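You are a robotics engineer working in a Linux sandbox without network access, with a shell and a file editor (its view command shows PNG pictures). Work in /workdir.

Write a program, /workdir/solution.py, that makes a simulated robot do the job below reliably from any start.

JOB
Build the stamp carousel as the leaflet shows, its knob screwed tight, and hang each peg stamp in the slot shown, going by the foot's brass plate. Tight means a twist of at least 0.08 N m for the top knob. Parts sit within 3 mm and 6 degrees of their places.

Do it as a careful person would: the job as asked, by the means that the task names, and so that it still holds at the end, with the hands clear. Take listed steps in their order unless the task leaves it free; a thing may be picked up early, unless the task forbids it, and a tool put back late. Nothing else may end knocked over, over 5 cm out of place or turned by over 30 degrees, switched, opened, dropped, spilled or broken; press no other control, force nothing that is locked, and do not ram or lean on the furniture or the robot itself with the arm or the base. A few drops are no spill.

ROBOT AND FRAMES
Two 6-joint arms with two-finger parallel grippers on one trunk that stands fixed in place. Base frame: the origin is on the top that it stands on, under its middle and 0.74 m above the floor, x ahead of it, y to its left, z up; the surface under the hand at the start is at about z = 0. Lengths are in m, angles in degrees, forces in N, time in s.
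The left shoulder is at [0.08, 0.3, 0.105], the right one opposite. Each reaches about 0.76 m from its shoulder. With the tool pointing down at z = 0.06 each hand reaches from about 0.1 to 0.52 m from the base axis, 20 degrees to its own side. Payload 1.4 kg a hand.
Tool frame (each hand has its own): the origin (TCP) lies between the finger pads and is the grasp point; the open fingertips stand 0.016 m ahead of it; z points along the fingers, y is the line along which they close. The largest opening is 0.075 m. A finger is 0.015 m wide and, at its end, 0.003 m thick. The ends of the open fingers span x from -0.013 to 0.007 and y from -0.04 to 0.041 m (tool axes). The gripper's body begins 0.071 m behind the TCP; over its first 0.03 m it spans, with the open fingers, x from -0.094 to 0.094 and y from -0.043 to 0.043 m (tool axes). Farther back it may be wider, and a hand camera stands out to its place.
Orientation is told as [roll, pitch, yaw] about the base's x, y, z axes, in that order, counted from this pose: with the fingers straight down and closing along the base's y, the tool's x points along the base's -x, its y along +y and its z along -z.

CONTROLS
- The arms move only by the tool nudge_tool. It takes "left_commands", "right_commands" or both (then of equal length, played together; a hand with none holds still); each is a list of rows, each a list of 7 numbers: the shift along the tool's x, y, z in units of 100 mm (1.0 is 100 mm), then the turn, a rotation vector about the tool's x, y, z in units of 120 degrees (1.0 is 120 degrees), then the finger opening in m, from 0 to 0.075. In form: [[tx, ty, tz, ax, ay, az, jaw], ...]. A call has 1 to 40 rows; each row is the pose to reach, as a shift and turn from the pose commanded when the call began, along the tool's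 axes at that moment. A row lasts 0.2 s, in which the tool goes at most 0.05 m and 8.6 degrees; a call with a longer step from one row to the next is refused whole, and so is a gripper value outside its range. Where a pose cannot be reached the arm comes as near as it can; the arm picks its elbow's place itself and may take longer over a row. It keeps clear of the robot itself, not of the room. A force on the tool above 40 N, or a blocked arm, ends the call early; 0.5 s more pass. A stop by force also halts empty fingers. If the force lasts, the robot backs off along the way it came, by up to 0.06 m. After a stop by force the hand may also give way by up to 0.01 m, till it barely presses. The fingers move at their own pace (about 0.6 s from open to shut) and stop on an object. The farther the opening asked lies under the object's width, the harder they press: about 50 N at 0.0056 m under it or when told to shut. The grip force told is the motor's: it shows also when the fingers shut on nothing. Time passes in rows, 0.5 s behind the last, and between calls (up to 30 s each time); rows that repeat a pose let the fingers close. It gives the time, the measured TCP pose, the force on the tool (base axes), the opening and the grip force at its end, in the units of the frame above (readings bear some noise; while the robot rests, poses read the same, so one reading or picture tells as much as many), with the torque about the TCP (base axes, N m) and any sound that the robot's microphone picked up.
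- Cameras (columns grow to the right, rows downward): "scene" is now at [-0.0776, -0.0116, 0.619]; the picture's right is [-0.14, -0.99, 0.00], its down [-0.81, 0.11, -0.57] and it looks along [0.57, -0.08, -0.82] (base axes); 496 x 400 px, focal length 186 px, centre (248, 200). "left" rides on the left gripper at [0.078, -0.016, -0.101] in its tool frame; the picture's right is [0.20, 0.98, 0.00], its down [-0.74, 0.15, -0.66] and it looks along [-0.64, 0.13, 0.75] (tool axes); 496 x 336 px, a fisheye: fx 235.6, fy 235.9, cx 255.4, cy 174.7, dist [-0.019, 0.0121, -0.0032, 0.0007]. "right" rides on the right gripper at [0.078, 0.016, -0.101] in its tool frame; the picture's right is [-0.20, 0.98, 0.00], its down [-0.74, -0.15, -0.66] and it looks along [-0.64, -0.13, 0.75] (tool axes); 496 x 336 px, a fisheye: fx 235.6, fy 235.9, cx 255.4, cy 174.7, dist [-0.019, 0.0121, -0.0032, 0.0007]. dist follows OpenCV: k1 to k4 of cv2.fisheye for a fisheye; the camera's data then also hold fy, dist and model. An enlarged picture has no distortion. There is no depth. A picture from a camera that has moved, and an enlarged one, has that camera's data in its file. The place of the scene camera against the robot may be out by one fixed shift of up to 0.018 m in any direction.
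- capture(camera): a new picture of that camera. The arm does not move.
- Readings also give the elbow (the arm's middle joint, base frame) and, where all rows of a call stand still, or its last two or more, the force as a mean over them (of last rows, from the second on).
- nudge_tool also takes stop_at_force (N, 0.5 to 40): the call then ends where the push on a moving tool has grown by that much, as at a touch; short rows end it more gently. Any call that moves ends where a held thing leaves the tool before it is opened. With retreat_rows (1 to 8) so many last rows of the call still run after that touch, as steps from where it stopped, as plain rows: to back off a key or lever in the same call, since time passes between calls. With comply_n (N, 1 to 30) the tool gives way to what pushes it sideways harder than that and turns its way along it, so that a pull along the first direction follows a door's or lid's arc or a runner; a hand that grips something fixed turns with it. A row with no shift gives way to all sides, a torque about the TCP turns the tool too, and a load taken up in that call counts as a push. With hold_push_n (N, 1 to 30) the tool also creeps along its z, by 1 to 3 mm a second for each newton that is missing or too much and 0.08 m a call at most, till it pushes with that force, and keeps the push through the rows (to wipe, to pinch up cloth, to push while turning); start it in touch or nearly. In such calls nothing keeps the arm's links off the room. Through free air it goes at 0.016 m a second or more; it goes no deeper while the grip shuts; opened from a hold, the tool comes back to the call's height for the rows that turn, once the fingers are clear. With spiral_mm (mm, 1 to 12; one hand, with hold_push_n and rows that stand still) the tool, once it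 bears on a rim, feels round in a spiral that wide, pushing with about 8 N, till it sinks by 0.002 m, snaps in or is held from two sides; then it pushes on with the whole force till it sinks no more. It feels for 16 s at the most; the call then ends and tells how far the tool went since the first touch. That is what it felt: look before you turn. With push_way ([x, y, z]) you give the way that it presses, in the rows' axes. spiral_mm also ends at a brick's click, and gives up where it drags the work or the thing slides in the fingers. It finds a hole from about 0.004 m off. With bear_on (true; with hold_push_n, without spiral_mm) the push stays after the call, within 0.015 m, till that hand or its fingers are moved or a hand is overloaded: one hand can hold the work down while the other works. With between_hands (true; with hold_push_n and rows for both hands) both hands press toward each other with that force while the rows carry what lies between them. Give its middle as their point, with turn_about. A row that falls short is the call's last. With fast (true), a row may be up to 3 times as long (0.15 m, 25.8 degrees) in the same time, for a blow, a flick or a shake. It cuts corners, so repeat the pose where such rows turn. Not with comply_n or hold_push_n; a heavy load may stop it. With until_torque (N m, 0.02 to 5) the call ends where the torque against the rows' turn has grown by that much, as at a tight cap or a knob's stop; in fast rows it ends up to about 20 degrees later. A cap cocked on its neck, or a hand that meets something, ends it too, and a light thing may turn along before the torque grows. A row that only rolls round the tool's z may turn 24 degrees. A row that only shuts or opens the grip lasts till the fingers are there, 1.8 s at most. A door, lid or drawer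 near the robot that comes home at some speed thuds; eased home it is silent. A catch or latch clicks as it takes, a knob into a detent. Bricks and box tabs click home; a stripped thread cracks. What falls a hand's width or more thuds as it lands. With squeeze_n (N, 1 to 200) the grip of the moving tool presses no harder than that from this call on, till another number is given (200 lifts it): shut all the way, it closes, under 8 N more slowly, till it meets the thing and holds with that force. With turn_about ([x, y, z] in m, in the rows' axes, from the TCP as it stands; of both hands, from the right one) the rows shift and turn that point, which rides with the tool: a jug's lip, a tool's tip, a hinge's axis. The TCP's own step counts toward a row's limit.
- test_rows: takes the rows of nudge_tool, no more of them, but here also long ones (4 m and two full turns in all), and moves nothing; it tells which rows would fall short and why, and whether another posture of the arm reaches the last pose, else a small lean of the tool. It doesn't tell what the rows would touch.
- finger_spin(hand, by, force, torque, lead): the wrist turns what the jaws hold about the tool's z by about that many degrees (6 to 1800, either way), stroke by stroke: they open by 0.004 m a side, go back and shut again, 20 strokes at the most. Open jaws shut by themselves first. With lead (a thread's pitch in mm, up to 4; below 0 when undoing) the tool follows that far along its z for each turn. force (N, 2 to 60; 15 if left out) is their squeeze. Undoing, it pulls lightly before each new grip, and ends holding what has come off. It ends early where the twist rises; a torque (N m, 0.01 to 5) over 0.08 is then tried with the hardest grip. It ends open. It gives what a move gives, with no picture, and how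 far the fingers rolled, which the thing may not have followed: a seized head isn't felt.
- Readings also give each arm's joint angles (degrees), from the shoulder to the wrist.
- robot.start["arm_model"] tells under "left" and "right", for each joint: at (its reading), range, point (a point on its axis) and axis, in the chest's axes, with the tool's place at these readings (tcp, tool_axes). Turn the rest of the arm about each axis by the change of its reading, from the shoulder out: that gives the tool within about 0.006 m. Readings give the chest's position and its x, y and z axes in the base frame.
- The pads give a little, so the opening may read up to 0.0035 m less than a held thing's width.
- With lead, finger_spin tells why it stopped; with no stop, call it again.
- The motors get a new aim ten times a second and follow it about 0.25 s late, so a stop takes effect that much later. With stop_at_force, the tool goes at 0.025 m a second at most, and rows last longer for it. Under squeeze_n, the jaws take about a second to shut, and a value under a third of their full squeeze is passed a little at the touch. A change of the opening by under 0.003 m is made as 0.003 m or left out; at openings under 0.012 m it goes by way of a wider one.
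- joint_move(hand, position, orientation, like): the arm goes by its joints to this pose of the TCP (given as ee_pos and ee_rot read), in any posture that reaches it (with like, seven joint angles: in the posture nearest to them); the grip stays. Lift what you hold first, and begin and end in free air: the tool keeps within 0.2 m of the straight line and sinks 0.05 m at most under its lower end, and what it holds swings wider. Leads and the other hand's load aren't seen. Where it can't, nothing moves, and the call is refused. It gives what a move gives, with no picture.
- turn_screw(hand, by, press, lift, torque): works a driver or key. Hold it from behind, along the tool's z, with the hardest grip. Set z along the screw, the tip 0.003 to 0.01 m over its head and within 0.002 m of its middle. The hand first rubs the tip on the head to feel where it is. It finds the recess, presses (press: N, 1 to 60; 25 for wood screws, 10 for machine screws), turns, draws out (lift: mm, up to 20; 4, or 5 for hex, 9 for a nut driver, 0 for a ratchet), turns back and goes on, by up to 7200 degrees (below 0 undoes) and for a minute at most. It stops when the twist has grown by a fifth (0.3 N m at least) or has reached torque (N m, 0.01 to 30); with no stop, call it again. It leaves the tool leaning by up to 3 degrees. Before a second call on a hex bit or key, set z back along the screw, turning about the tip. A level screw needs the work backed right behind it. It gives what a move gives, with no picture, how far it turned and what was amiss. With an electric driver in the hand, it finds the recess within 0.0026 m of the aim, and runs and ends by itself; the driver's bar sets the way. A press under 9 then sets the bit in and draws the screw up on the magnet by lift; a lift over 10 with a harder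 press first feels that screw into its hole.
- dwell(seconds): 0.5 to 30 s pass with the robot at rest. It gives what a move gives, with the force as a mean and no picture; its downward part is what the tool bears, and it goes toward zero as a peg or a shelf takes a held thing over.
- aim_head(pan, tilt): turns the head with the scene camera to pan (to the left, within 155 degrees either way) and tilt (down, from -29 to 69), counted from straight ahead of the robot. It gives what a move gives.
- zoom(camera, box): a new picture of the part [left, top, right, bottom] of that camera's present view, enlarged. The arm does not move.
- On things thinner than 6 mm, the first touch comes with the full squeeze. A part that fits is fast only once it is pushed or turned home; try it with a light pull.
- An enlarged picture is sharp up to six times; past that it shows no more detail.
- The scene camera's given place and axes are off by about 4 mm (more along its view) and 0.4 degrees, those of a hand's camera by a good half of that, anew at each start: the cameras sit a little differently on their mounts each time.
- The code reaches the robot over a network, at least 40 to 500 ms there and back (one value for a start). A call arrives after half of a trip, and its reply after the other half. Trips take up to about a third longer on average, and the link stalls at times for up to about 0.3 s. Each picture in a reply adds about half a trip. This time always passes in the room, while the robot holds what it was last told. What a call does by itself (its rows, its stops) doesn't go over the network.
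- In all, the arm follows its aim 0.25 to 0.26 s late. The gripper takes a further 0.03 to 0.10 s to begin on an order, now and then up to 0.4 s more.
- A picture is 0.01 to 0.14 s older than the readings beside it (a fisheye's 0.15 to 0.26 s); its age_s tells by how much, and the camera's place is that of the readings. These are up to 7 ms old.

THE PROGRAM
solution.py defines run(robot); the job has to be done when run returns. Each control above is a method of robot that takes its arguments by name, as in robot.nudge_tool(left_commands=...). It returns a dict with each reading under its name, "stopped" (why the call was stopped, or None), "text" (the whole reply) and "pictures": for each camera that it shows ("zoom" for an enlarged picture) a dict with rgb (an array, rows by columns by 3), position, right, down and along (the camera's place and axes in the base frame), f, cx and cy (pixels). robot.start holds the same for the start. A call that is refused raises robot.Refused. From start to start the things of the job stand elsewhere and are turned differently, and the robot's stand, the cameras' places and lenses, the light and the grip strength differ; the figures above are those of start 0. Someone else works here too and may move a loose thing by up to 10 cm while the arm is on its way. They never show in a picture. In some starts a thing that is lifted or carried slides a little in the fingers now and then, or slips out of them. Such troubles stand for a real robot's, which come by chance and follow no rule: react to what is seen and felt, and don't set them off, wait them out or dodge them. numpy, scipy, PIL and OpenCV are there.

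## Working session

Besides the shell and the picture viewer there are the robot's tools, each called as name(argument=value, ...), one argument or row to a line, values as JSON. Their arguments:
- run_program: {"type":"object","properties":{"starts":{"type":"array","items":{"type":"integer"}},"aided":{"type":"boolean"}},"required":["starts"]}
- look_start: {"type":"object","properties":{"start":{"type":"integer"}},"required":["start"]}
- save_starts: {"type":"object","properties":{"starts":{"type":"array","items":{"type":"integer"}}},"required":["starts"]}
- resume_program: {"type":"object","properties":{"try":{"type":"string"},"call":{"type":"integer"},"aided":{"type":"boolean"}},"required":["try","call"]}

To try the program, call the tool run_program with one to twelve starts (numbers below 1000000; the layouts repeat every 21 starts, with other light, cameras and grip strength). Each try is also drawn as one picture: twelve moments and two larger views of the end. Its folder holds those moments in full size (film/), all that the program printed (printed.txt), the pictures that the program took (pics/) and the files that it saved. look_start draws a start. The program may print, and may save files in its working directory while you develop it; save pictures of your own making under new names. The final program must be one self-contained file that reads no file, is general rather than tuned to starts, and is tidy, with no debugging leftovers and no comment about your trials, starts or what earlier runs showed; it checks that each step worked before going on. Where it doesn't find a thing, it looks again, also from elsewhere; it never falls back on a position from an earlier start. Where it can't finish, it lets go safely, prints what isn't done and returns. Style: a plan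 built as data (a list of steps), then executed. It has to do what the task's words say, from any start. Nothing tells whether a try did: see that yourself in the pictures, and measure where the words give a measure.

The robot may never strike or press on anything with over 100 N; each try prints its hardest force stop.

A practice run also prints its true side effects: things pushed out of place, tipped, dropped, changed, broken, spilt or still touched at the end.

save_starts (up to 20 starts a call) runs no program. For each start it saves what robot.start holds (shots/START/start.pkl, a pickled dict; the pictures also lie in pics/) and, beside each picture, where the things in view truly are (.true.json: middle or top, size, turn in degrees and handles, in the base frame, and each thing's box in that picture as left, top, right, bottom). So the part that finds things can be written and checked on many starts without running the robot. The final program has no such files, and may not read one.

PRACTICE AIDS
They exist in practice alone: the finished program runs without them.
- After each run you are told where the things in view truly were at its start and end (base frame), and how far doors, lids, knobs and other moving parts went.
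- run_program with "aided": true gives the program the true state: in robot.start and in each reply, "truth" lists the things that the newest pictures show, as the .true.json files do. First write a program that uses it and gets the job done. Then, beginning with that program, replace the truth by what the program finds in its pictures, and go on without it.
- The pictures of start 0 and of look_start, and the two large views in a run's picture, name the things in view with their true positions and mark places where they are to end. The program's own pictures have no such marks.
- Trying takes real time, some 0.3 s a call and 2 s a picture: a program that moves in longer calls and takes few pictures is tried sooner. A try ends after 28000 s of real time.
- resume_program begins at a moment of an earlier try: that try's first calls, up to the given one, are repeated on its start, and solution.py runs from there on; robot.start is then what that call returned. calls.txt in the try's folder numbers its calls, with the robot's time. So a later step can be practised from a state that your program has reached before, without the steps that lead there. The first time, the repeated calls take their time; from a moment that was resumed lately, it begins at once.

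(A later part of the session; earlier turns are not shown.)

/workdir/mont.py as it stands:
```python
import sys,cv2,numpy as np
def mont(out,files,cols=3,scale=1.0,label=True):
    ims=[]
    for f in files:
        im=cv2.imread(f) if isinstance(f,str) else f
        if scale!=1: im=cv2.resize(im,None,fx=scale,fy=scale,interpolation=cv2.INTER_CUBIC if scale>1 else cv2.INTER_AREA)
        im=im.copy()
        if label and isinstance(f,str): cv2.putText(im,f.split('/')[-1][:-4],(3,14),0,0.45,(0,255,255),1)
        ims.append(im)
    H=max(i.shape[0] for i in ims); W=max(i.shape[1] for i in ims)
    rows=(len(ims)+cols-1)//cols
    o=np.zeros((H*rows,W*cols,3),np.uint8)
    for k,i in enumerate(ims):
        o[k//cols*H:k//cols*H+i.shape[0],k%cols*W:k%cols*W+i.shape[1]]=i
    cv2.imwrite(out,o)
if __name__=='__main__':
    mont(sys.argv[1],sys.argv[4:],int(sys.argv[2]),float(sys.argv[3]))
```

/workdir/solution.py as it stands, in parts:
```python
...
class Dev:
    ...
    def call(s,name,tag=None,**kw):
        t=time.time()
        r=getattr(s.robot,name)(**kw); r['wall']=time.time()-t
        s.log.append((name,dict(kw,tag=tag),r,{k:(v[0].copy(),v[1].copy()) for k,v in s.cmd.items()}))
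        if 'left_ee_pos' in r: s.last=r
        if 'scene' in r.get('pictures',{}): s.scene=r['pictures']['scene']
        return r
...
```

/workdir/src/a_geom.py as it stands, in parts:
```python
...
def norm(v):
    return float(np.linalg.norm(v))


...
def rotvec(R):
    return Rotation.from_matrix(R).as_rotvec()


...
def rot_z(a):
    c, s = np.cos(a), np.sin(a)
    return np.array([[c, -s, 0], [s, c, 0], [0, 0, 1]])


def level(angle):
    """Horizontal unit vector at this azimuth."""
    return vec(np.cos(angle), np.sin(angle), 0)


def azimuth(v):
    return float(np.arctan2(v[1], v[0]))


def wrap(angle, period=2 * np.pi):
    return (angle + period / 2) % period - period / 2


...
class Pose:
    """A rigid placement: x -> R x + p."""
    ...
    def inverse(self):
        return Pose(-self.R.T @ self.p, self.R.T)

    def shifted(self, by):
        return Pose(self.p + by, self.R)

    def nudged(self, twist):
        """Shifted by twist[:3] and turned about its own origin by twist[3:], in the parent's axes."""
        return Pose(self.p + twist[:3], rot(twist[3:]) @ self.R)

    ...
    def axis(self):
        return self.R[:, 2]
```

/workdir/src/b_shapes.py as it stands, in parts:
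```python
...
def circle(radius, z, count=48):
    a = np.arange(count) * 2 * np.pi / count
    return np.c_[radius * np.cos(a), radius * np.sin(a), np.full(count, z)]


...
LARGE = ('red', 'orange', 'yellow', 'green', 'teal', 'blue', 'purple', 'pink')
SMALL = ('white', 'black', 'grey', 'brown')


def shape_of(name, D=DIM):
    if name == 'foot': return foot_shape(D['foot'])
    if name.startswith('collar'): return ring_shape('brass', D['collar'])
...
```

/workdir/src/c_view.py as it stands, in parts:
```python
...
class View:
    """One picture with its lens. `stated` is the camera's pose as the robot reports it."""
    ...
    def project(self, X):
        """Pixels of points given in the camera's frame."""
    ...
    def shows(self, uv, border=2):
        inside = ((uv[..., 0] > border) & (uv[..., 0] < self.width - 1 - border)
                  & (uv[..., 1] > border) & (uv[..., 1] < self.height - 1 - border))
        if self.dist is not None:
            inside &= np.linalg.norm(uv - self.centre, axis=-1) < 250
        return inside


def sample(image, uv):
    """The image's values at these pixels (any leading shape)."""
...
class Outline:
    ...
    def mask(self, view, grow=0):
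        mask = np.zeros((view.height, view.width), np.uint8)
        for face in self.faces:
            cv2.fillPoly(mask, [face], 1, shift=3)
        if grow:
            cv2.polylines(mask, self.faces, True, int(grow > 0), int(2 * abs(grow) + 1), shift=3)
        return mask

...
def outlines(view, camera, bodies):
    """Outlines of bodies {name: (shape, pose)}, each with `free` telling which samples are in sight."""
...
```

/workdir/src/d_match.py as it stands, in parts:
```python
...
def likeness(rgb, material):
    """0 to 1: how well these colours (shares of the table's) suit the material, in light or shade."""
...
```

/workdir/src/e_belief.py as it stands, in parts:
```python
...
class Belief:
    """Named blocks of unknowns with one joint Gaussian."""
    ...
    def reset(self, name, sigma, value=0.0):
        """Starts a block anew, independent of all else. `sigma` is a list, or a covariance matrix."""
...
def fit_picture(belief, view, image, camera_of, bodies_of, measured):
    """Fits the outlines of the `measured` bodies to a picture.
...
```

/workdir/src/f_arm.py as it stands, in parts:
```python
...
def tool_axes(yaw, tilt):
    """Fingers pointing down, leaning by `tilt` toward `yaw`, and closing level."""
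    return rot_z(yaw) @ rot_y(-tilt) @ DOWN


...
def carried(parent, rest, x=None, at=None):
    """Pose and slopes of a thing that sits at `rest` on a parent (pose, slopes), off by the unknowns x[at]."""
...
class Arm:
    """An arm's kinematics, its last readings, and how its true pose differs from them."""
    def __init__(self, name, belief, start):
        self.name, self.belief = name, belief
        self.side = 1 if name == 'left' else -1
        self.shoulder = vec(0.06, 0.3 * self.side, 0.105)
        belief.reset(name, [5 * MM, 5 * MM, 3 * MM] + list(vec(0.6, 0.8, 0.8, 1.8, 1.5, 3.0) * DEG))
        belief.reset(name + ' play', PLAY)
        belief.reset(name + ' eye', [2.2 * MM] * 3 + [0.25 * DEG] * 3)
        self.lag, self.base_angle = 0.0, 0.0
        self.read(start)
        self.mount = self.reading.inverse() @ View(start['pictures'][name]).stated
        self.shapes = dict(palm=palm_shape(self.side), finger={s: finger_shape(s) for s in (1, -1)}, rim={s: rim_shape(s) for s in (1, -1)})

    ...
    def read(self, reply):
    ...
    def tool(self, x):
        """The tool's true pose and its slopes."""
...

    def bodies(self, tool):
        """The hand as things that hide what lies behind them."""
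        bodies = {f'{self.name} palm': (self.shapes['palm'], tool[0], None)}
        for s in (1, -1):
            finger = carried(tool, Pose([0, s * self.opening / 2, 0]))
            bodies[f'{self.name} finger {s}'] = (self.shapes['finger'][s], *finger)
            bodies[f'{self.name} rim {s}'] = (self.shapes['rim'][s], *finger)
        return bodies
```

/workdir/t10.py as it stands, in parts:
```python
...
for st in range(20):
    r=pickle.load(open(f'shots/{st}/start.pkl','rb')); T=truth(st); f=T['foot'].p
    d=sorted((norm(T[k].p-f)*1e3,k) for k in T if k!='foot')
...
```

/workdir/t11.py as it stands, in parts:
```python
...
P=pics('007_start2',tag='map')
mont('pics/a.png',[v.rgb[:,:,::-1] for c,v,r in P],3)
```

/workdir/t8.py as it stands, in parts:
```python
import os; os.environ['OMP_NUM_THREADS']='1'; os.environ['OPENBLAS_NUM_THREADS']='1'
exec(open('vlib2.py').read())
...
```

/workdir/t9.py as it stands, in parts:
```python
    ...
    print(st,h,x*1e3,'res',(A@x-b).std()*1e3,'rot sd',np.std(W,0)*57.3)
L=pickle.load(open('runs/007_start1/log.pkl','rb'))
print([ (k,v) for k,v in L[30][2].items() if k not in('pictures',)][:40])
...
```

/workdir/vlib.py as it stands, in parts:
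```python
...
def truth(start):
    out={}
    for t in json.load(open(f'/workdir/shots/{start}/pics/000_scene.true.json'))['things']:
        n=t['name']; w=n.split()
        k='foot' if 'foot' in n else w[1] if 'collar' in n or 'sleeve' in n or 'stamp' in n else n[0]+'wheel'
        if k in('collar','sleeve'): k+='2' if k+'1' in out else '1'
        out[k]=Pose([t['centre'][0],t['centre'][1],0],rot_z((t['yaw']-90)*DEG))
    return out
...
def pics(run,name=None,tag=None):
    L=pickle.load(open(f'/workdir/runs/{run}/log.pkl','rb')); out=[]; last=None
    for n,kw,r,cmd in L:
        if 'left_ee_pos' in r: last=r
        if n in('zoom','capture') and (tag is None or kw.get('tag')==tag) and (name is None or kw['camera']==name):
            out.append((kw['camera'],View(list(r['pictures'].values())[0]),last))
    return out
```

```bash
cd /workdir && cat > src/g_world.py <<'EOF'
# ---------------------------------------------------------------- what the robot believes

class Part:
    """A part rests on its parent: the table (None), another part, or the arm that holds it."""

    def __init__(self, name):
        self.name, self.shape = name, shape_of(name)
        self.parent, self.rest = None, None
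        self.keyed = name in ('foot', 'lwheel', 'swheel')

    @property
    def known(self):
        return self.rest is not None

    @property
    def loose(self):
        return self.known and self.parent is None


class Sighting:
    """A picture, made ready for fitting."""

    def __init__(self, camera, view, white):
        self.camera, self.view = camera, view
        self.image = cv2.GaussianBlur((view.rgb / white).astype(np.float32), (0, 0), 0.6)


def table_colour(view):
    """The table's colour in a picture: the lighter of the untinted pixels where the table should be."""
    grid = np.stack(np.meshgrid(np.arange(0.12, 0.52, 0.004), np.arange(-0.3, 0.3, 0.004), [0.0]), -1).reshape(-1, 3)
    X = view.stated.inverse()(grid)
    uv = view.project(X)
    colours = sample(view.rgb.astype(np.float32), uv[view.shows(uv) & (X[:, 2] > 0)])
    tint = colours / colours.mean(1, keepdims=True).clip(1)
    colours = colours[np.linalg.norm(tint - np.median(tint, 0), axis=1) < 0.1]
    light = colours.mean(1)
    return np.median(colours[(light >= np.percentile(light, 45)) & (light <= np.percentile(light, 90))], 0)


class World:
    """The robot's controls and cameras, and one joint estimate of cameras, arms and parts."""

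    def __init__(self, robot):
        self.robot, self.belief = robot, Belief()
        self.belief.reset('scene', [10 * MM] * 3 + [0.4 * DEG] * 3)
        self.arms = {name: Arm(name, self.belief, robot.start) for name in ('left', 'right')}
        self.parts = {name: Part(name) for name in PART_NAMES}
        for name in PART_NAMES:
            self.belief.reset(name, np.zeros(6))
        self.foot = self.parts['foot']
        self.white, self.full_view = {}, {}

    def call(self, control, **arguments):
        reply = getattr(self.robot, control)(**arguments)
        if 'left_ee_pos' in reply:
            for arm in self.arms.values():
                arm.read(reply)
        return reply

    # -- poses

    def frames(self, x):
        """Pose and slopes of the table (None), both tools and every known part."""
        frames = {None: (Pose(), np.zeros((6, len(x))))}
        frames.update({arm: arm.tool(x) for arm in self.arms.values()})
        for part in self.parts.values():
            if part.known:
                frames[part] = carried(frames[part.parent], part.rest, x, self.belief.at[part.name])
        return frames

    def pose(self, thing):
        return self.frames(self.belief.x)[thing][0]

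    def local(self, part):
        """A part's pose on its parent."""
        return part.rest.nudged(self.belief.x[self.belief.at[part.name]])

    def put(self, part, parent, rest, sigma):
        part.parent, part.rest = parent, rest
        self.belief.reset(part.name, sigma)

    def doubt_between(self, a, b):
        """Standard deviation of part a's place against part b's, in the worst direction."""
        frames = self.frames(self.belief.x)
        A = frames[a][1][:3] - carried(frames[b], frames[b][0].inverse() @ frames[a][0])[1][:3]
        return float(np.sqrt(np.linalg.eigvalsh(A @ self.belief.P @ A.T).max()))

    def camera(self, name, view, x):
        if name == 'scene':
            return carried((Pose(), np.zeros((6, len(x)))), view.stated, x, self.belief.at['scene'])
        arm = self.arms[name]
        return carried(arm.tool(x), Pose(arm.mount.p, arm.reading.R.T @ view.stated.R), x, self.belief.at[name + ' eye'])

    def bodies(self, camera, x):
        frames = self.frames(x)
        bodies = {part.name: (part.shape, *frames[part]) for part in self.parts.values() if part.known}
        for arm in self.arms.values():
            bodies.update(arm.bodies(frames[arm], own_camera=arm.name == camera))
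        return bodies

    # -- pictures

    def sighting(self, camera, view):
        if camera not in self.white:
            self.white[camera] = table_colour(view)
        return Sighting(camera, view, self.white[camera])

    def capture(self, camera):
        self.full_view[camera] = View(self.call('capture', camera=camera)['pictures'][camera])
        return self.sighting(camera, self.full_view[camera])

    def zoom(self, camera, point, width):
        """An enlarged picture that shows about this width around a point."""
        view = self.full_view[camera]
        if camera == 'scene':
            place = self.camera(camera, view, self.belief.x)[0]
        else:
            arm = self.arms[camera]
            place = arm.pose @ arm.mount.nudged(self.belief.x[self.belief.at[camera + ' eye']])
        X = place.inverse()(point)
        half = np.clip(width * view.f[0] / norm(X), 83, 300) / 2 * vec(1, view.height / view.width if camera == 'scene' else 1)
        centre = np.clip(view.project(X), half, vec(view.width, view.height) - half)
        reply = self.call('zoom', camera=camera, box=[float(v) for v in np.r_[centre - half, centre + half]])
        return self.sighting(camera, View(reply['pictures']['zoom']))

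    def panorama(self):
        """The whole work area in six enlarged pictures of the scene camera, joined."""
        view = self.full_view['scene']
        size = vec(view.width, view.height) * view.f[0] / 1080
        corner = view.project(view.stated.inverse()(vec(0.29, 0, 0))) - size * [1.5, 1]
        tiles = [[self.call('zoom', camera='scene', box=[float(v) for v in np.r_[corner + size * [i, j], corner + size * [i + 1, j + 1]]])
                  ['pictures']['zoom'] for i in range(3)] for j in range(2)]
        joined = np.vstack([np.hstack([tile['rgb'] for tile in row]) for row in tiles])
        return self.sighting('scene', View(dict(tiles[0][0], rgb=joined)))

    def fit(self, sighting, names):
        return fit_picture(self.belief, sighting.view, sighting.image, lambda x: self.camera(sighting.camera, sighting.view, x),
                           lambda x: self.bodies(sighting.camera, x), names)

    def measure(self, sighting, names=None):
        """Learns from a picture. Returns {name: True or False} for the bodies that it confirms or refutes."""
        names = [p.name for p in self.parts.values() if p.known] if names is None else names
        x, P, support = self.fit(sighting, names)
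        verdict = {name: share > 0.5 for name, (share, samples) in support.items() if samples > 10 or share > 0.7}
        if any(share <= 0.5 for share, _ in support.values()):
            x, P, support = self.fit(sighting, [name for name, (share, _) in support.items() if share > 0.5])
        self.belief.x, self.belief.P = x, P
        return verdict
EOF
cat > src/h_find.py <<'EOF'
# ---------------------------------------------------------------- finding parts

WORK_AREA = ((0.07, 0.57), (-0.41, 0.41))


def probes(part):
    """Points within the part's main pieces, by material, the most telling material first."""
    groups = {}
    for piece in part.shape:
        if piece.kind != 'mark' and piece.material != 'steel' and piece.radius > 0.012:
            reach = np.abs(piece.points[:, :2]).max()
            shares = (0.35, 0.6, 0.9) if reach > 0.03 else (0.75,) if piece.material == 'brass' else (0.6,)
            groups[piece.material] = np.vstack([circle(share * reach, piece.centre[2], 8) for share in shares])
    return sorted(groups.items(), key=lambda item: item[0] in ('wood', 'grey'))


def restings(part):
    """The ways in which a part can rest on the table over the origin."""
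    return [Pose()]


class Finder:
    """Looks in one picture for parts whose place is not known."""

    def __init__(self, world, sighting):
        self.world, self.sighting, self.maps = world, sighting, {}
        self.grid = np.stack(np.meshgrid(*(np.arange(low, high, 3 * MM) for low, high in WORK_AREA), [0.0]), -1).reshape(-1, 3)
        self.update()

    def update(self):
        """Notes which pixels are explained by what is known."""
        world, view = self.world, self.sighting.view
        self.camera = world.camera(self.sighting.camera, view, world.belief.x)[0]
        bodies = {name: body[:2] for name, body in world.bodies(self.sighting.camera, world.belief.x).items()}
        self.taken = np.zeros((view.height, view.width), np.uint8)
        for outline in outlines(view, self.camera, bodies):
            self.taken |= outline.mask(view, 1)

    def suits(self, material, points):
        if material not in self.maps:
            self.maps[material] = likeness(self.sighting.image, material).astype(np.float32)
        X = self.camera.inverse()(points)
        uv = self.sighting.view.project(X)
        return sample(self.maps[material], uv) * (1 - 0.8 * sample(self.taken, uv)) * (self.sighting.view.shows(uv) & (X[..., 2] > 0))

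    def candidates(self, part, rests, count):
        """The poses at which the picture's colours suit the part best."""
        groups, found = probes(part), []
        for rest in rests:
            places, score = self.grid, 1.0
            for material, points in groups:
                score = score * self.suits(material, places[:, None] + rest(points)).mean(1)
                places, score = places[score > 0.08], score[score > 0.08]
            found += [(score[i], rest.shifted(places[i])) for i in np.argsort(-score)[:300]]
        best = []
        for score, pose in sorted(found, key=lambda item: -item[0]):
            middle = groups[0][1].mean(0)
            if len(best) < count and all(norm(pose(middle) - other(middle)) > 0.014 for other in best):
                best.append(pose)
        return best

    def turned_right(self, part, pose):
        """The foot with its plate, or a wheel with its slots, where the picture has them."""
        angles = np.arange(0, 360, 2) * DEG
        if part.name == 'foot':
            material, sign, points = 'brass', 1, np.array([[x, y, 10] for x in (33, 43) for y in (-15, -8, 0, 8, 15)]) * MM
        else:
            slots, first, radius = SLOTS[part.name]
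            material, sign = 'wood', -1
            points = np.array([(radius + more) * level(first + k * 2 * np.pi / slots) + 2 * MM * UP for k in range(slots) for more in (0, 0.005, 0.01)])
        shifts = [vec(x, y, 0) * MM for x in (-4, -2, 0, 2, 4) for y in (-4, -2, 0, 2, 4)]
        turned_points = np.array([points @ rot_z(a).T for a in angles])
        score = sign * self.suits(material, pose.p + np.array(shifts)[:, None, None] + turned_points).mean(-1)
        return Pose(pose.p, rot_z(angles[cv2.blur(score.max(0)[None].astype(np.float32), (3, 1)).argmax()]))

    def quality(self, part, pose):
        """How well the part's outline fits the picture near this pose, and the estimate that goes with it."""
        world = self.world
        world.put(part, None, pose, [3 * MM, 3 * MM, 0, 0, 0, 4 * DEG * (part.keyed or pose.axis[2] < 0.9)])
        x, P, support = world.fit(self.sighting, [part.name])
        share, samples = support.get(part.name, (0, 0))
        fitted = world.frames(x)[part][0]
        colour = min(self.suits(material, fitted(points)).mean() for material, points in probes(part))
        part.rest = None
        return share * min(1, samples / 12) * min(1, colour / 0.35), pose, x, P

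    def find(self, part, rests):
        """Places the part in the world if the picture shows it."""
        poses = self.candidates(part, rests, 2 if part.keyed else 5)
        results = [self.quality(part, self.turned_right(part, pose) if part.keyed else pose) for pose in poses]
        score, pose, x, P = max(results, key=lambda result: result[0], default=(0, None, None, None))
        if score > 0.62:
            part.parent, part.rest = None, pose
            self.world.belief.x, self.world.belief.P = x, P
            self.update()
        self.scores = [r[0] for r in results]
        return part.known
EOF
python3 - <<'EOF'
p='/workdir/src/f_arm.py'; s=open(p).read()
s=s.replace('''    def bodies(self, tool):
        """The hand as things that hide what lies behind them."""
        bodies = {f'{self.name} palm': (self.shapes['palm'], tool[0], None)}
''','''    def bodies(self, tool, own_camera):
        """The hand as a camera sees it."""
        bodies = {f'{self.name} palm': (self.shapes['palm'][:1 if own_camera else None], *tool)}
''').replace('''            bodies[f'{self.name} rim {s}'] = (self.shapes['rim'][s], *finger)
''','''            if own_camera:
                bodies[f'rim {s}'] = (self.shapes['rim'][s], *finger)
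''')
open(p,'w').write(s)
p='/workdir/src/b_shapes.py'; s=open(p).read()
s=s.replace('''SMALL = ('white', 'black', 'grey', 'brown')
''','''SMALL = ('white', 'black', 'grey', 'brown')
PART_NAMES = ('foot', 'lwheel', 'swheel') + LARGE + ('brown', 'black', 'white', 'grey', 'collar1', 'collar2', 'sleeve1', 'sleeve2', 'knob')
# Number of slots, angle of the first from the square's side, and the radius at which a stamp hangs.
SLOTS = dict(lwheel=(8, np.pi / 8, 66 * MM), swheel=(4, 0.0, 37.6 * MM))
''')
open(p,'w').write(s)
EOF
cat > build.py <<'EOF'
import sys,glob
src=[open(f).read().strip('\n') for f in sorted(glob.glob('/workdir/src/*.py'))]
extra=[open(f).read() for f in sys.argv[1:]]
open('/workdir/solution.py','w').write('\n\n\n'.join(src+extra)+'\n')
EOF
cat > dev.py <<'EOF'

# ======== dev helpers
import pickle, time, os, traceback
class Logged:
    def __init__(s, robot):
        s.robot=robot; s.start=robot.start; s.Refused=robot.Refused; s.log=[]; s.n=0
    def __getattr__(s, name):
        f=getattr(s.robot,name)
        def g(**kw):
            t=time.time(); s.n+=1
            r=f(**kw)
            k={a:b for a,b in r.items() if a not in('pictures',)}
            k['pictures']={c:{a:b for a,b in p.items() if a!='rgb'} for c,p in r.get('pictures',{}).items()}
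            s.log.append((name,kw,k,time.time()-t))
            return r
        return g
    def save(s): pickle.dump(s.log,open('log.pkl','wb'))
EOF
cat > exp5.py <<'EOF'
def run(robot):
    import kin_lib
EOF
cat > exp5.py <<'EOF'
def run(robot):
    robot=Logged(robot); w=World(robot)
    w.call('aim_head',pan=0,tilt=55)
    for k in (0,1):
        cm={}
        for a in w.arms.values():
            t=[Pose(a.reading.p+[0,0,0.08],tool_axes(0,30*DEG)),Pose([0.22,0.36*a.side,0.25],tool_axes(10*DEG*a.side,35*DEG))][k]
            d=a.reading.R.T@(t.p-a.reading.p); r=rotvec(a.reading.R.T@t.R)
            cm[a.name+'_commands']=[[float(v) for v in (*(d*10*i/7),*(r/DEG/120*i/7),0.075)] for i in range(1,8)]
        w.call('nudge_tool',**cm)
    w.capture('scene'); w.panorama()
    robot.save()
EOF
python3 build.py dev.py exp5.py && python3 -c "import solution"
```

```text
(no output)
```

run_program(
  starts=[0,3,7,12,16,17,19],
)

```text
start 0: the program ran to its end; ended at 8 s after 10 calls; force stops 0; side effects: none; picture: runs/009_start0/film.png
truly, at the start (base frame, m): carousel foot middle [0.327, 0.029, 0.073], turned -89.0 degrees; brass collar middle [0.494, 0.284, 0.004], turned -178.0 degrees; spindle sleeve middle [0.445, 0.148, 0.018], turned -152.0 degrees; large slotted wheel middle [0.417, -0.214, 0.009], turned -84.0 degrees; spindle sleeve middle [0.414, 0.102, 0.018], turned 164.0 degrees; small slotted wheel middle [0.175, -0.101, 0.009], turned -64.0 degrees; brass collar middle [0.399, 0.263, 0.004], turned -164.0 degrees; large red peg stamp middle [0.181, 0.091, 0.027], turned -163.0 degrees; large orange peg stamp middle [0.335, 0.23, 0.027], turned -166.0 degrees; large yellow peg stamp middle [0.191, 0.216, 0.027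], turned -179.0 degrees; large green peg stamp middle [0.34, 0.122, 0.027], turned -167.0 degrees; large teal peg stamp middle [0.273, 0.153, 0.027], turned -179.0 degrees; large blue peg stamp middle [0.352, 0.177, 0.027], turned 171.0 degrees; large purple peg stamp middle [0.275, 0.259, 0.027], turned 169.0 degrees; large pink peg stamp middle [0.33, 0.279, 0.027], turned 178.0 degrees; small white peg stamp middle [0.286, -0.186, 0.024], turned 172.0 degrees
truly, at the end (base frame, m): carousel foot middle [0.327, 0.029, 0.073], turned -89.0 degrees; brass collar middle [0.494, 0.284, 0.004], turned -178.0 degrees; spindle sleeve middle [0.445, 0.148, 0.018], turned -152.0 degrees; large slotted wheel middle [0.417, -0.214, 0.009], turned -84.0 degrees; spindle sleeve middle [0.414, 0.102, 0.018], turned 164.0 degrees; small slotted wheel middle [0.175, -0.101, 0.009], turned -64.0 degrees; brass collar middle [0.399, 0.263, 0.004], turned -164.0 degrees; large red peg stamp middle [0.181, 0.091, 0.027], turned -163.0 degrees; large orange peg stamp middle [0.335, 0.23, 0.027], turned -166.0 degrees; large yellow peg stamp middle [0.191, 0.216, 0.027], turned -179.0 degrees; large green peg stamp middle [0.34, 0.122, 0.027], turned -167.0 degrees; large teal peg stamp middle [0.273, 0.153, 0.027], turned -179.0 degrees; large blue peg stamp middle [0.352, 0.177, 0.027], turned 171.0 degrees; large purple peg stamp middle [0.275, 0.259, 0.027], turned 169.0 degrees; large pink peg stamp middle [0.33, 0.279, 0.027], turned 178.0 degrees; small white peg stamp middle [0.286, -0.186, 0.024], turned 172.0 degrees

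start 3: the program ran to its end; ended at 9 s after 10 calls; force stops 0; side effects: none; picture: runs/009_start3/film.png
truly, at the start (base frame, m): carousel foot middle [0.34, 0.037, 0.073], turned -91.0 degrees; brass collar middle [0.497, 0.301, 0.004], turned 155.0 degrees; spindle sleeve middle [0.415, 0.201, 0.018], turned -160.0 degrees; large slotted wheel middle [0.419, -0.228, 0.009], turned -90.0 degrees; spindle sleeve middle [0.498, 0.11, 0.018], turned 154.0 degrees; small slotted wheel middle [0.171, 0.001, 0.009], turned -73.0 degrees; brass collar middle [0.467, 0.173, 0.004], turned -169.0 degrees; large red peg stamp middle [0.167, 0.112, 0.027], turned -165.0 degrees; large orange peg stamp middle [0.265, 0.173, 0.027], turned 179.0 degrees; large yellow peg stamp middle [0.223, 0.298, 0.027], turned 163.0 degrees; large green peg stamp middle [0.445, 0.014, 0.027], turned 171.0 degrees; large teal peg stamp middle [0.218, 0.132, 0.027], turned 168.0 degrees; large blue peg stamp middle [0.364, 0.224, 0.027], turned 164.0 degrees; large purple peg stamp middle [0.356, 0.133, 0.027], turned 176.0 degrees; large pink peg stamp middle [0.427, 0.278, 0.027], turned -177.0 degrees; small white peg stamp middle [0.25, -0.161, 0.024], turned -174.0 degrees
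truly, at the end (base frame, m): carousel foot middle [0.34, 0.037, 0.073], turned -91.0 degrees; brass collar middle [0.497, 0.301, 0.004], turned 155.0 degrees; spindle sleeve middle [0.415, 0.201, 0.018], turned -160.0 degrees; large slotted wheel middle [0.419, -0.228, 0.009], turned -90.0 degrees; spindle sleeve middle [0.498, 0.11, 0.018], turned 154.0 degrees; small slotted wheel middle [0.171, 0.001, 0.009], turned -73.0 degrees; brass collar middle [0.467, 0.173, 0.004], turned -169.0 degrees; large red peg stamp middle [0.167, 0.112, 0.027], turned -165.0 degrees; large orange peg stamp middle [0.265, 0.173, 0.027], turned 179.0 degrees; large yellow peg stamp middle [0.223, 0.298, 0.027], turned 163.0 degrees; large green peg stamp middle [0.445, 0.014, 0.027], turned 171.0 degrees; large teal peg stamp middle [0.218, 0.132, 0.027], turned 168.0 degrees; large blue peg stamp middle [0.364, 0.224, 0.027], turned 164.0 degrees; large purple peg stamp middle [0.356, 0.133, 0.027], turned 176.0 degrees; large pink peg stamp middle [0.427, 0.278, 0.027], turned -177.0 degrees; small white peg stamp middle [0.25, -0.161, 0.024], turned -174.0 degrees

start 7: the program ran to its end; ended at 8 s after 10 calls; force stops 0; side effects: none; picture: runs/009_start7/film.png
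truly, at the start (base frame, m): carousel foot middle [0.297, 0.026, 0.073], turned -76.0 degrees; brass collar middle [0.486, 0.19, 0.004], turned 165.0 degrees; spindle sleeve middle [0.416, 0.141, 0.018], turned 174.0 degrees; large slotted wheel middle [0.417, -0.175, 0.009], turned -96.0 degrees; spindle sleeve middle [0.506, 0.049, 0.018], turned -159.0 degrees; small slotted wheel middle [0.231, -0.129, 0.009], turned -83.0 degrees; brass collar middle [0.435, 0.227, 0.004], turned -150.0 degrees; large red peg stamp middle [0.176, 0.141, 0.027], turned 146.0 degrees; large orange peg stamp middle [0.25, 0.179, 0.027], turned 156.0 degrees; large yellow peg stamp middle [0.156, 0.199, 0.027], turned 175.0 degrees; large green peg stamp middle [0.339, 0.132, 0.027], turned -177.0 degrees; large teal peg stamp middle [0.403, 0.048, 0.027], turned 177.0 degrees; large blue peg stamp middle [0.317, 0.224, 0.027], turned -163.0 degrees; large purple peg stamp middle [0.23, 0.259, 0.027], turned 164.0 degrees; large pink peg stamp middle [0.317, 0.28, 0.027], turned -176.0 degrees; small white peg stamp middle [0.171, -0.22, 0.024], turned 154.0 degrees
truly, at the end (base frame, m): carousel foot middle [0.297, 0.026, 0.073], turned -76.0 degrees; brass collar middle [0.486, 0.19, 0.004], turned 165.0 degrees; spindle sleeve middle [0.416, 0.141, 0.018], turned 174.0 degrees; large slotted wheel middle [0.417, -0.175, 0.009], turned -96.0 degrees; spindle sleeve middle [0.506, 0.049, 0.018], turned -159.0 degrees; small slotted wheel middle [0.231, -0.129, 0.009], turned -83.0 degrees; brass collar middle [0.435, 0.227, 0.004], turned -150.0 degrees; large red peg stamp middle [0.176, 0.141, 0.027], turned 146.0 degrees; large orange peg stamp middle [0.25, 0.179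, 0.027], turned 156.0 degrees; large yellow peg stamp middle [0.156, 0.199, 0.027], turned 175.0 degrees; large green peg stamp middle [0.339, 0.132, 0.027], turned -177.0 degrees; large teal peg stamp middle [0.403, 0.048, 0.027], turned 177.0 degrees; large blue peg stamp middle [0.317, 0.224, 0.027], turned -163.0 degrees; large purple peg stamp middle [0.23, 0.259, 0.027], turned 164.0 degrees; large pink peg stamp middle [0.317, 0.28, 0.027], turned -176.0 degrees; small white peg stamp middle [0.171, -0.22, 0.024], turned 154.0 degrees

start 12: the program ran to its end; ended at 6 s after 10 calls; force stops 0; side effects: none; picture: runs/009_start12/film.png
truly, at the start (base frame, m): carousel foot middle [0.31, 0.017, 0.073], turned -104.0 degrees; brass collar middle [0.466, 0.282, 0.004], turned 157.0 degrees; spindle sleeve middle [0.43, 0.189, 0.018], turned 156.0 degrees; large slotted wheel middle [0.424, -0.181, 0.009], turned -87.0 degrees; spindle sleeve middle [0.42, 0.088, 0.018], turned 177.0 degrees; small slotted wheel middle [0.214, -0.132, 0.009], turned -98.0 degrees; brass collar middle [0.383, 0.238, 0.004], turned 177.0 degrees; large red peg stamp middle [0.184, 0.113, 0.027], turned 159.0 degrees; large orange peg stamp middle [0.274, 0.181, 0.027], turned 164.0 degrees; large yellow peg stamp middle [0.158, 0.264, 0.027], turned -145.0 degrees; large green peg stamp middle [0.338, 0.126, 0.027], turned -168.0 degrees; large teal peg stamp middle [0.173, 0.047, 0.027], turned 176.0 degrees; large blue peg stamp middle [0.352, 0.189, 0.027], turned 177.0 degrees; large purple peg stamp middle [0.212, 0.192, 0.027], turned 169.0 degrees; large pink peg stamp middle [0.297, 0.294, 0.027], turned -162.0 degrees; small white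 peg stamp middle [0.267, -0.233, 0.024], turned -173.0 degrees
truly, at the end (base frame, m): carousel foot middle [0.31, 0.017, 0.073], turned -104.0 degrees; brass collar middle [0.466, 0.282, 0.004], turned 157.0 degrees; spindle sleeve middle [0.43, 0.189, 0.018], turned 156.0 degrees; large slotted wheel middle [0.424, -0.181, 0.009], turned -87.0 degrees; spindle sleeve middle [0.42, 0.088, 0.018], turned 177.0 degrees; small slotted wheel middle [0.214, -0.132, 0.009], turned -98.0 degrees; brass collar middle [0.383, 0.238, 0.004], turned 177.0 degrees; large red peg stamp middle [0.184, 0.113, 0.027], turned 159.0 degrees; large orange peg stamp middle [0.274, 0.181, 0.027], turned 164.0 degrees; large yellow peg stamp middle [0.158, 0.264, 0.027], turned -145.0 degrees; large green peg stamp middle [0.338, 0.126, 0.027], turned -168.0 degrees; large teal peg stamp middle [0.173, 0.047, 0.027], turned 176.0 degrees; large blue peg stamp middle [0.352, 0.189, 0.027], turned 177.0 degrees; large purple peg stamp middle [0.212, 0.192, 0.027], turned 169.0 degrees; large pink peg stamp middle [0.297, 0.294, 0.027], turned -162.0 degrees; small white peg stamp middle [0.267, -0.233, 0.024], turned -173.0 degrees

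start 16: the program ran to its end; ended at 7 s after 10 calls; force stops 0; side effects: none; picture: runs/009_start16/film.png
truly, at the start (base frame, m): carousel foot middle [0.328, 0.027, 0.073], turned -84.0 degrees; brass collar middle [0.518, 0.264, 0.004], turned -169.0 degrees; spindle sleeve middle [0.354, 0.193, 0.018], turned -179.0 degrees; large slotted wheel middle [0.419, -0.179, 0.009], turned -86.0 degrees; spindle sleeve middle [0.498, -0.01, 0.018], turned 155.0 degrees; small slotted wheel middle [0.199, -0.114, 0.009], turned -83.0 degrees; brass collar middle [0.492, 0.122, 0.004], turned -170.0 degrees; large red peg stamp middle [0.248, 0.193, 0.027], turned -154.0 degrees; large orange peg stamp middle [0.419, 0.209, 0.027], turned -160.0 degrees; large yellow peg stamp middle [0.364, 0.241, 0.027], turned -164.0 degrees; large green peg stamp middle [0.442, 0.03, 0.027], turned 174.0 degrees; large teal peg stamp middle [0.295, 0.13, 0.027], turned 149.0 degrees; large blue peg stamp middle [0.368, 0.123, 0.027], turned 158.0 degrees; large purple peg stamp middle [0.261, 0.26, 0.027], turned -144.0 degrees; large pink peg stamp middle [0.194, 0.252, 0.027], turned -173.0 degrees; small white peg stamp middle [0.265, -0.204, 0.024], turned 165.0 degrees
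truly, at the end (base frame, m): carousel foot middle [0.328, 0.027, 0.073], turned -84.0 degrees; brass collar middle [0.518, 0.264, 0.004], turned -169.0 degrees; spindle sleeve middle [0.354, 0.193, 0.018], turned -179.0 degrees; large slotted wheel middle [0.419, -0.179, 0.009], turned -86.0 degrees; spindle sleeve middle [0.498, -0.01, 0.018], turned 155.0 degrees; small slotted wheel middle [0.199, -0.114, 0.009], turned -83.0 degrees; brass collar middle [0.492, 0.122, 0.004], turned -170.0 degrees; large red peg stamp middle [0.248, 0.193, 0.027], turned -154.0 degrees; large orange peg stamp middle [0.419, 0.209, 0.027], turned -160.0 degrees; large yellow peg stamp middle [0.364, 0.241, 0.027], turned -164.0 degrees; large green peg stamp middle [0.442, 0.03, 0.027], turned 174.0 degrees; large teal peg stamp middle [0.295, 0.13, 0.027], turned 149.0 degrees; large blue peg stamp middle [0.368, 0.123, 0.027], turned 158.0 degrees; large purple peg stamp middle [0.261, 0.26, 0.027], turned -144.0 degrees; large pink peg stamp middle [0.194, 0.252, 0.027], turned -173.0 degrees; small white peg stamp middle [0.265, -0.204, 0.024], turned 165.0 degrees

start 17: the program ran to its end; ended at 9 s after 10 calls; force stops 0; side effects: none; picture: runs/009_start17/film.png
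truly, at the start (base frame, m): carousel foot middle [0.323, 0.032, 0.073], turned -88.0 degrees; brass collar middle [0.472, 0.147, 0.004], turned -179.0 degrees; spindle sleeve middle [0.378, 0.159, 0.018], turned 167.0 degrees; large slotted wheel middle [0.426, -0.175, 0.009], turned -90.0 degrees; spindle sleeve middle [0.491, 0.07, 0.018], turned -158.0 degrees; small slotted wheel middle [0.229, -0.133, 0.009], turned -74.0 degrees; brass collar middle [0.486, 0.214, 0.004], turned -156.0 degrees; large red peg stamp middle [0.16, 0.064, 0.027], turned 168.0 degrees; large orange peg stamp middle [0.403, 0.243, 0.027], turned 151.0 degrees; large yellow peg stamp middle [0.155, 0.285, 0.027], turned -178.0 degrees; large green peg stamp middle [0.211, 0.057, 0.027], turned -158.0 degrees; large teal peg stamp middle [0.241, 0.149, 0.027], turned 162.0 degrees; large blue peg stamp middle [0.301, 0.132, 0.027], turned 155.0 degrees; large purple peg stamp middle [0.165, 0.123, 0.027], turned 164.0 degrees; large pink peg stamp middle [0.267, 0.201, 0.027], turned 163.0 degrees; small white peg stamp middle [0.287, -0.229, 0.024], turned 174.0 degrees
truly, at the end (base frame, m): carousel foot middle [0.323, 0.032, 0.073], turned -88.0 degrees; brass collar middle [0.472, 0.147, 0.004], turned -179.0 degrees; spindle sleeve middle [0.378, 0.159, 0.018], turned 167.0 degrees; large slotted wheel middle [0.426, -0.175, 0.009], turned -90.0 degrees; spindle sleeve middle [0.491, 0.07, 0.018], turned -158.0 degrees; small slotted wheel middle [0.229, -0.133, 0.009], turned -74.0 degrees; brass collar middle [0.486, 0.214, 0.004], turned -156.0 degrees; large red peg stamp middle [0.16, 0.064, 0.027], turned 168.0 degrees; large orange peg stamp middle [0.403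, 0.243, 0.027], turned 151.0 degrees; large yellow peg stamp middle [0.155, 0.285, 0.027], turned -178.0 degrees; large green peg stamp middle [0.211, 0.057, 0.027], turned -158.0 degrees; large teal peg stamp middle [0.241, 0.149, 0.027], turned 162.0 degrees; large blue peg stamp middle [0.301, 0.132, 0.027], turned 155.0 degrees; large purple peg stamp middle [0.165, 0.123, 0.027], turned 164.0 degrees; large pink peg stamp middle [0.267, 0.201, 0.027], turned 163.0 degrees; small white peg stamp middle [0.287, -0.229, 0.024], turned 174.0 degrees

start 19: the program ran to its end; ended at 9 s after 10 calls; force stops 0; side effects: none; picture: runs/009_start19/film.png
truly, at the start (base frame, m): carousel foot middle [0.345, 0.029, 0.073], turned -99.0 degrees; brass collar middle [0.511, 0.271, 0.004], turned 177.0 degrees; spindle sleeve middle [0.301, 0.21, 0.018], turned 158.0 degrees; large slotted wheel middle [0.417, -0.196, 0.009], turned -88.0 degrees; spindle sleeve middle [0.37, 0.192, 0.018], turned -168.0 degrees; small slotted wheel middle [0.144, -0.059, 0.009], turned -100.0 degrees; brass collar middle [0.409, 0.271, 0.004], turned 165.0 degrees; large red peg stamp middle [0.202, 0.114, 0.027], turned -180.0 degrees; large orange peg stamp middle [0.354, 0.24, 0.027], turned 168.0 degrees; large yellow peg stamp middle [0.139, 0.272, 0.027], turned 160.0 degrees; large green peg stamp middle [0.345, 0.127, 0.027], turned -170.0 degrees; large teal peg stamp middle [0.227, 0.063, 0.027], turned -153.0 degrees; large blue peg stamp middle [0.245, 0.178, 0.027], turned -176.0 degrees; large purple peg stamp middle [0.189, 0.198, 0.027], turned 159.0 degrees; large pink peg stamp middle [0.305, 0.282, 0.027], turned -169.0 degrees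; small white peg stamp middle [0.27, -0.137, 0.024], turned 166.0 degrees
truly, at the end (base frame, m): carousel foot middle [0.345, 0.029, 0.073], turned -99.0 degrees; brass collar middle [0.511, 0.271, 0.004], turned 177.0 degrees; spindle sleeve middle [0.301, 0.21, 0.018], turned 158.0 degrees; large slotted wheel middle [0.417, -0.196, 0.009], turned -88.0 degrees; spindle sleeve middle [0.37, 0.192, 0.018], turned -168.0 degrees; small slotted wheel middle [0.144, -0.059, 0.009], turned -100.0 degrees; brass collar middle [0.409, 0.271, 0.004], turned 165.0 degrees; large red peg stamp middle [0.202, 0.114, 0.027], turned -180.0 degrees; large orange peg stamp middle [0.354, 0.24, 0.027], turned 168.0 degrees; large yellow peg stamp middle [0.139, 0.272, 0.027], turned 160.0 degrees; large green peg stamp middle [0.345, 0.127, 0.027], turned -170.0 degrees; large teal peg stamp middle [0.227, 0.063, 0.027], turned -153.0 degrees; large blue peg stamp middle [0.245, 0.178, 0.027], turned -176.0 degrees; large purple peg stamp middle [0.189, 0.198, 0.027], turned 159.0 degrees; large pink peg stamp middle [0.305, 0.282, 0.027], turned -169.0 degrees; small white peg stamp middle [0.27, -0.137, 0.024], turned 166.0 degrees
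```

```bash
cd /workdir && ls runs/009_start0/pics | grep png | tr '\n' ' ' && cat > lib.py <<'EOF'
import os; os.environ['OMP_NUM_THREADS']='1'; os.environ['OPENBLAS_NUM_THREADS']='1'
import pickle,json,glob,sys,time
for f in sorted(glob.glob('/workdir/src/*.py')): exec(compile(open(f).read(),f,'exec'))
from mont import mont
np.set_printoptions(precision=2,suppress=True,linewidth=200)
U=np.repeat([1e3,57.3],3)
def truth(start):
    out={}
    for t in json.load(open(f'/workdir/shots/{start}/pics/000_scene.true.json'))['things']:
        n=t['name']; w=n.split()
        k='foot' if 'foot' in n else w[1] if 'collar' in n or 'sleeve' in n or 'stamp' in n else n[0]+'wheel'
        if k in('collar','sleeve'): k+='2' if k+'1' in out else '1'
        out[k]=Pose([t['centre'][0],t['centre'][1],0],rot_z((t['yaw']-90)*DEG))
    return out
class Replay:
    class Refused(Exception): pass
    def __init__(s,run):
        s.dir=f'/workdir/runs/{run}'; s.log=pickle.load(open(s.dir+'/log.pkl','rb')); s.n=0
        f=s.dir+'/start.pkl'
        s.start=pickle.load(open(f if os.path.exists(f) else f'/workdir/shots/{run.split("start")[1]}/start.pkl','rb'))
    def reply(s,n):
        name,kw,r,_=s.log[n-1]; r=dict(r)
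        r['pictures']={c:dict(p,rgb=cv2.imread(f'{s.dir}/pics/{n:03d}_{c}.png')[:,:,::-1]) for c,p in r['pictures'].items()}
        return r
    def __getattr__(s,name):
        def g(**kw):
            s.n+=1; assert s.log[s.n-1][0]==name,(s.n,name,s.log[s.n-1][0]); return s.reply(s.n)
        return g
def overlay(w,s,scale=1,gamma=0.7,label=False):
    view=s.view; im=(255*(view.rgb[:,:,::-1]/255.)**gamma).astype('u1'); im=cv2.resize(im,None,fx=scale,fy=scale,interpolation=cv2.INTER_CUBIC)
    x=w.belief.x; seen=set()
    for o in outlines(view,w.camera(s.camera,view,x)[0],{k:b[:2] for k,b in w.bodies(s.camera,x).items()}):
        if o.piece.material=='robot' or o.piece.kind=='rim': continue
        for p in o.uv[o.free]: cv2.circle(im,tuple(np.round(((p+.5)*scale-.5)*8).astype(int)),6,(0,255,0),-1,cv2.LINE_AA,3)
        if label and o.name not in seen: cv2.putText(im,o.name,tuple((o.uv.max(0)*scale).astype(int)),0,0.5,(0,255,255),1); seen.add(o.name)
    return im
EOF
cat > t12.py <<'EOF'
exec(open('lib.py').read())
for st in sys.argv[1:]:
    r=Replay(f'009_start{st}'); w=World(r); r.n=2; w.call('nudge_tool'); w.capture('scene'); s=w.panorama()
    t=time.time(); F=Finder(w,s); out=[]
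    for p in w.parts.values():
        F.find(p,restings(p)); sc=sorted(F.scores)[::-1]+[0,0]
        if sc[0]<0.8 or sc[1]>0.5 and p.name not in('collar1','sleeve1'): out.append('%s %.2f/%.2f'%(p.name,sc[0],sc[1]))
    v=w.measure(s); T=truth(st); E={k:min(((w.pose(w.parts[k]).p-T[j].p)[:2]*1e3 for j in T if j[:5]==k[:5]),key=norm) for k in T if w.parts[k].known}
    m=np.median(list(E.values()),0)
    print(st,'%.1fs'%(time.time()-t),out,'missing',[p.name for p in w.parts.values() if not p.known],'off',m,'max',max((round(norm(e-m),1),k) for k,e in E.items()),
      'yaw',[round(wrap(azimuth(w.pose(w.parts[k]).R[:,0])-azimuth(T[k].R[:,0]),per*DEG)/DEG,1) for k,per in(('foot',360),('lwheel',45),('swheel',90))])
    cv2.imwrite(f'pics/f{st}.png',overlay(w,s,label=True))
EOF
python3 t12.py 0 3 7 12 16 17 19
```

```text
000_left.png 000_right.png 000_scene.png 005_scene.png 006_zoom.png 007_zoom.png 008_zoom.png 009_zoom.png 010_zoom.png 011_zoom.png [ WARN:0@0.195] global loadsave.cpp:275 findDecoder imread_('/workdir/runs/009_start0/pics/004_scene.png'): can't open/read file: check file path/integrity
Traceback (most recent call last):
  File "/workdir/t12.py", line 3, in <module>
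    r=Replay(f'009_start{st}'); w=World(r); r.n=2; w.call('nudge_tool'); w.capture('scene'); s=w.panorama()
                                                                         ~~~~~~~~~^^^^^^^^^
  File "/workdir/src/g_world.py", line 109, in capture
    self.full_view[camera] = View(self.call('capture', camera=camera)['pictures'][camera])
                                  ~~~~~~~~~^^^^^^^^^^^^^^^^^^^^^^^^^^
  File "/workdir/src/g_world.py", line 54, in call
    reply = getattr(self.robot, control)(**arguments)
  File "<string>", line 27, in g
  File "<string>", line 23, in reply
TypeError: 'NoneType' object is not subscriptable
```

```bash
cd /workdir && sed -i "s/{n:03d}_{c}/{n+1:03d}_{c}/" lib.py && python3 t12.py 0 3 7 12 16 17 19
```

```text
0 11.0s ['foot 0.85/0.85', 'red 0.95/0.94', 'orange 0.94/0.94', 'yellow 0.93/0.93', 'green 0.97/0.97', 'teal 0.97/0.97', 'blue 0.98/0.98', 'purple 0.91/0.88', 'pink 0.95/0.95', 'white 0.94/0.62'] missing [] off [10.6   0.85] max (7.9, 'lwheel') yaw [1.6, 0.9, 1.0]
3 11.4s ['foot 0.85/0.85', 'red 0.94/0.92', 'orange 0.98/0.98', 'yellow 0.94/0.94', 'green 0.98/0.98', 'teal 0.91/0.91', 'blue 0.97/0.97', 'purple 0.97/0.97', 'pink 0.94/0.94', 'brown 1.00/0.98', 'collar2 1.00/1.00', 'sleeve1 0.27/0.19', 'sleeve2 0.27/0.19', 'knob 0.22/0.20'] missing ['sleeve1', 'sleeve2', 'knob'] off [-4.08 -4.36] max (5.6, 'lwheel') yaw [0.5, 1.1, 0.9]
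7 11.0s ['foot 0.82/0.82', 'swheel 0.94/0.52', 'red 0.92/0.92', 'orange 0.98/0.98', 'yellow 0.96/0.95', 'green 1.00/1.00', 'teal 0.94/0.94', 'blue 1.00/0.97', 'purple 0.96/0.94', 'pink 0.95/0.95', 'brown 0.96/0.96', 'black 0.98/0.96', 'grey 0.96/0.96', 'collar2 1.00/1.00', 'sleeve1 0.23/0.16', 'sleeve2 0.23/0.16', 'knob 0.33/0.15'] missing ['sleeve1', 'sleeve2', 'knob'] off [11.98 14.98] max (3.7, 'lwheel') yaw [0.9, 0.7, 0.8]
12 11.2s ['foot 0.82/0.82', 'red 0.92/0.91', 'orange 0.90/0.90', 'yellow 0.99/0.99', 'green 0.95/0.95', 'blue 0.91/0.91', 'purple 0.95/0.95', 'pink 0.98/0.98', 'brown 0.98/0.96', 'collar2 1.00/1.00'] missing [] off [-2.81 -6.6 ] max (7.8, 'white') yaw [1.5, 0.8, 0.8]
16 11.3s ['foot 0.86/0.85', 'swheel 0.94/0.94', 'red 0.94/0.94', 'orange 0.95/0.95', 'yellow 0.94/0.94', 'green 0.94/0.92', 'teal 0.98/0.98', 'blue 0.98/0.97', 'purple 0.98/0.97', 'pink 0.96/0.96', 'black 0.96/0.96', 'grey 0.96/0.94', 'collar2 1.00/1.00', 'sleeve1 0.25/0.21', 'sleeve2 0.25/0.21', 'knob 0.41/0.22'] missing ['sleeve1', 'sleeve2', 'knob'] off [20.75 13.46] max (1.5, 'pink') yaw [0.3, 0.4, 0.5]
17 11.0s ['foot 0.86/0.86', 'orange 0.97/0.97', 'yellow 0.99/0.99', 'green 0.82/0.77', 'teal 0.89/0.89', 'blue 0.93/0.93', 'purple 0.94/0.94', 'pink 0.98/0.98', 'brown 0.80/0.18', 'collar2 1.00/1.00', 'sleeve2 0.98/0.98', 'knob 0.83/0.83'] missing [] off [  6.24 -13.57] max (3.8, 'white') yaw [-0.9, -0.8, -0.4]
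19 10.8s ['foot 0.82/0.82', 'swheel 0.94/0.51', 'red 0.91/0.89', 'orange 0.97/0.97', 'yellow 0.96/0.96', 'green 0.98/0.97', 'teal 0.94/0.94', 'blue 0.95/0.95', 'purple 0.99/0.99', 'pink 0.97/0.95', 'brown 0.96/0.92', 'black 1.00/1.00', 'white 0.86/0.86', 'sleeve1 0.21/0.18', 'sleeve2 0.21/0.18', 'knob 0.27/0.27'] missing ['sleeve1', 'sleeve2', 'knob'] off [ 9.06 13.86] max (4.6, 'lwheel') yaw [0.4, 0.7, 0.3]
```

```bash
cd /workdir && cat > t13.py <<'EOF'
exec(open('lib.py').read())
ims=[]
for st in (0,3,7,12,16,17,19):
    r=Replay(f'009_start{st}'); w=World(r); r.n=2; w.call('nudge_tool'); w.capture('scene'); s=w.panorama()
    F=Finder(w,s)
    for p in w.parts.values():
        if p.name in ('foot','lwheel','swheel','red','white','grey','brown','black','collar1'): F.find(p,restings(p))
    o=outlines(s.view,F.camera,{k:b[:2] for k,b in w.bodies('scene',w.belief.x).items()}); out={}
    for k in o:
        if (k.name,k.piece.material) in (('lwheel','black'),('black','black'),('white','white'),('grey','grey'),('brown','brown'),('foot','foot'),('collar1','brass')):
            out[k.name]=np.median(s.image[k.mask(s.view,-2)>0],0)
    print(st,w.white['scene'],' '.join(f'{k}{v}' for k,v in out.items()))
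    if st in (3,7,16,19): ims.append(s.view.rgb[:,:,::-1])
mont('pics/a.png',ims,2,0.62)
EOF
python3 t13.py
```

```text
0 [133.65 131.77 129.92] foot[0.35 0.56 0.51] lwheel[0.23 0.23 0.22] brown[0.45 0.29 0.2 ] black[0.23 0.23 0.23] white[1.17 1.13 1.08] grey[0.61 0.61 0.62] collar1[0.79 0.61 0.25]
3 [131.71 134.05 137.85] foot[0.35 0.55 0.5 ] lwheel[0.23 0.23 0.23] brown[0.44 0.29 0.2 ] black[0.21 0.21 0.22] white[1.17 1.14 1.09] grey[0.62 0.62 0.63] collar1[0.77 0.59 0.25]
7 [151.64 159.66 166.69] foot[0.34 0.55 0.51] lwheel[0.23 0.22 0.22] brown[0.43 0.29 0.2 ] black[0.21 0.21 0.21] white[1.13 1.1  1.05] grey[0.59 0.59 0.6 ] collar1[0.86 0.68 0.28]
12 [116.27 121.12 116.72] foot[0.32 0.52 0.47] lwheel[0.2  0.19 0.19] brown[0.42 0.26 0.17] black[0.2 0.2 0.2] white[1.1  1.06 0.99] grey[0.57 0.57 0.57] collar1[0.89 0.7  0.28]
16 [119.31 124.11 127.95] foot[0.34 0.54 0.5 ] lwheel[0.21 0.2  0.2 ] brown[0.45 0.29 0.2 ] black[0.2  0.2  0.21] white[1.14 1.11 1.05] grey[0.58 0.57 0.58] collar1[0.8  0.63 0.25]
17 [150.   149.93 150.38] foot[0.33 0.53 0.48] lwheel[0.21 0.2  0.2 ] brown[0.44 0.29 0.2 ] black[0.21 0.21 0.21] white[1.04 1.01 0.97] grey[0.58 0.58 0.58] collar1[0.78 0.61 0.25]
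19 [129.19 130.35 136.24] foot[0.34 0.55 0.5 ] lwheel[0.21 0.2  0.2 ] brown[0.44 0.28 0.19] black[0.21 0.21 0.22] white[1.16 1.13 1.08] grey[0.66 0.66 0.67] collar1[0.8  0.63 0.26]
```

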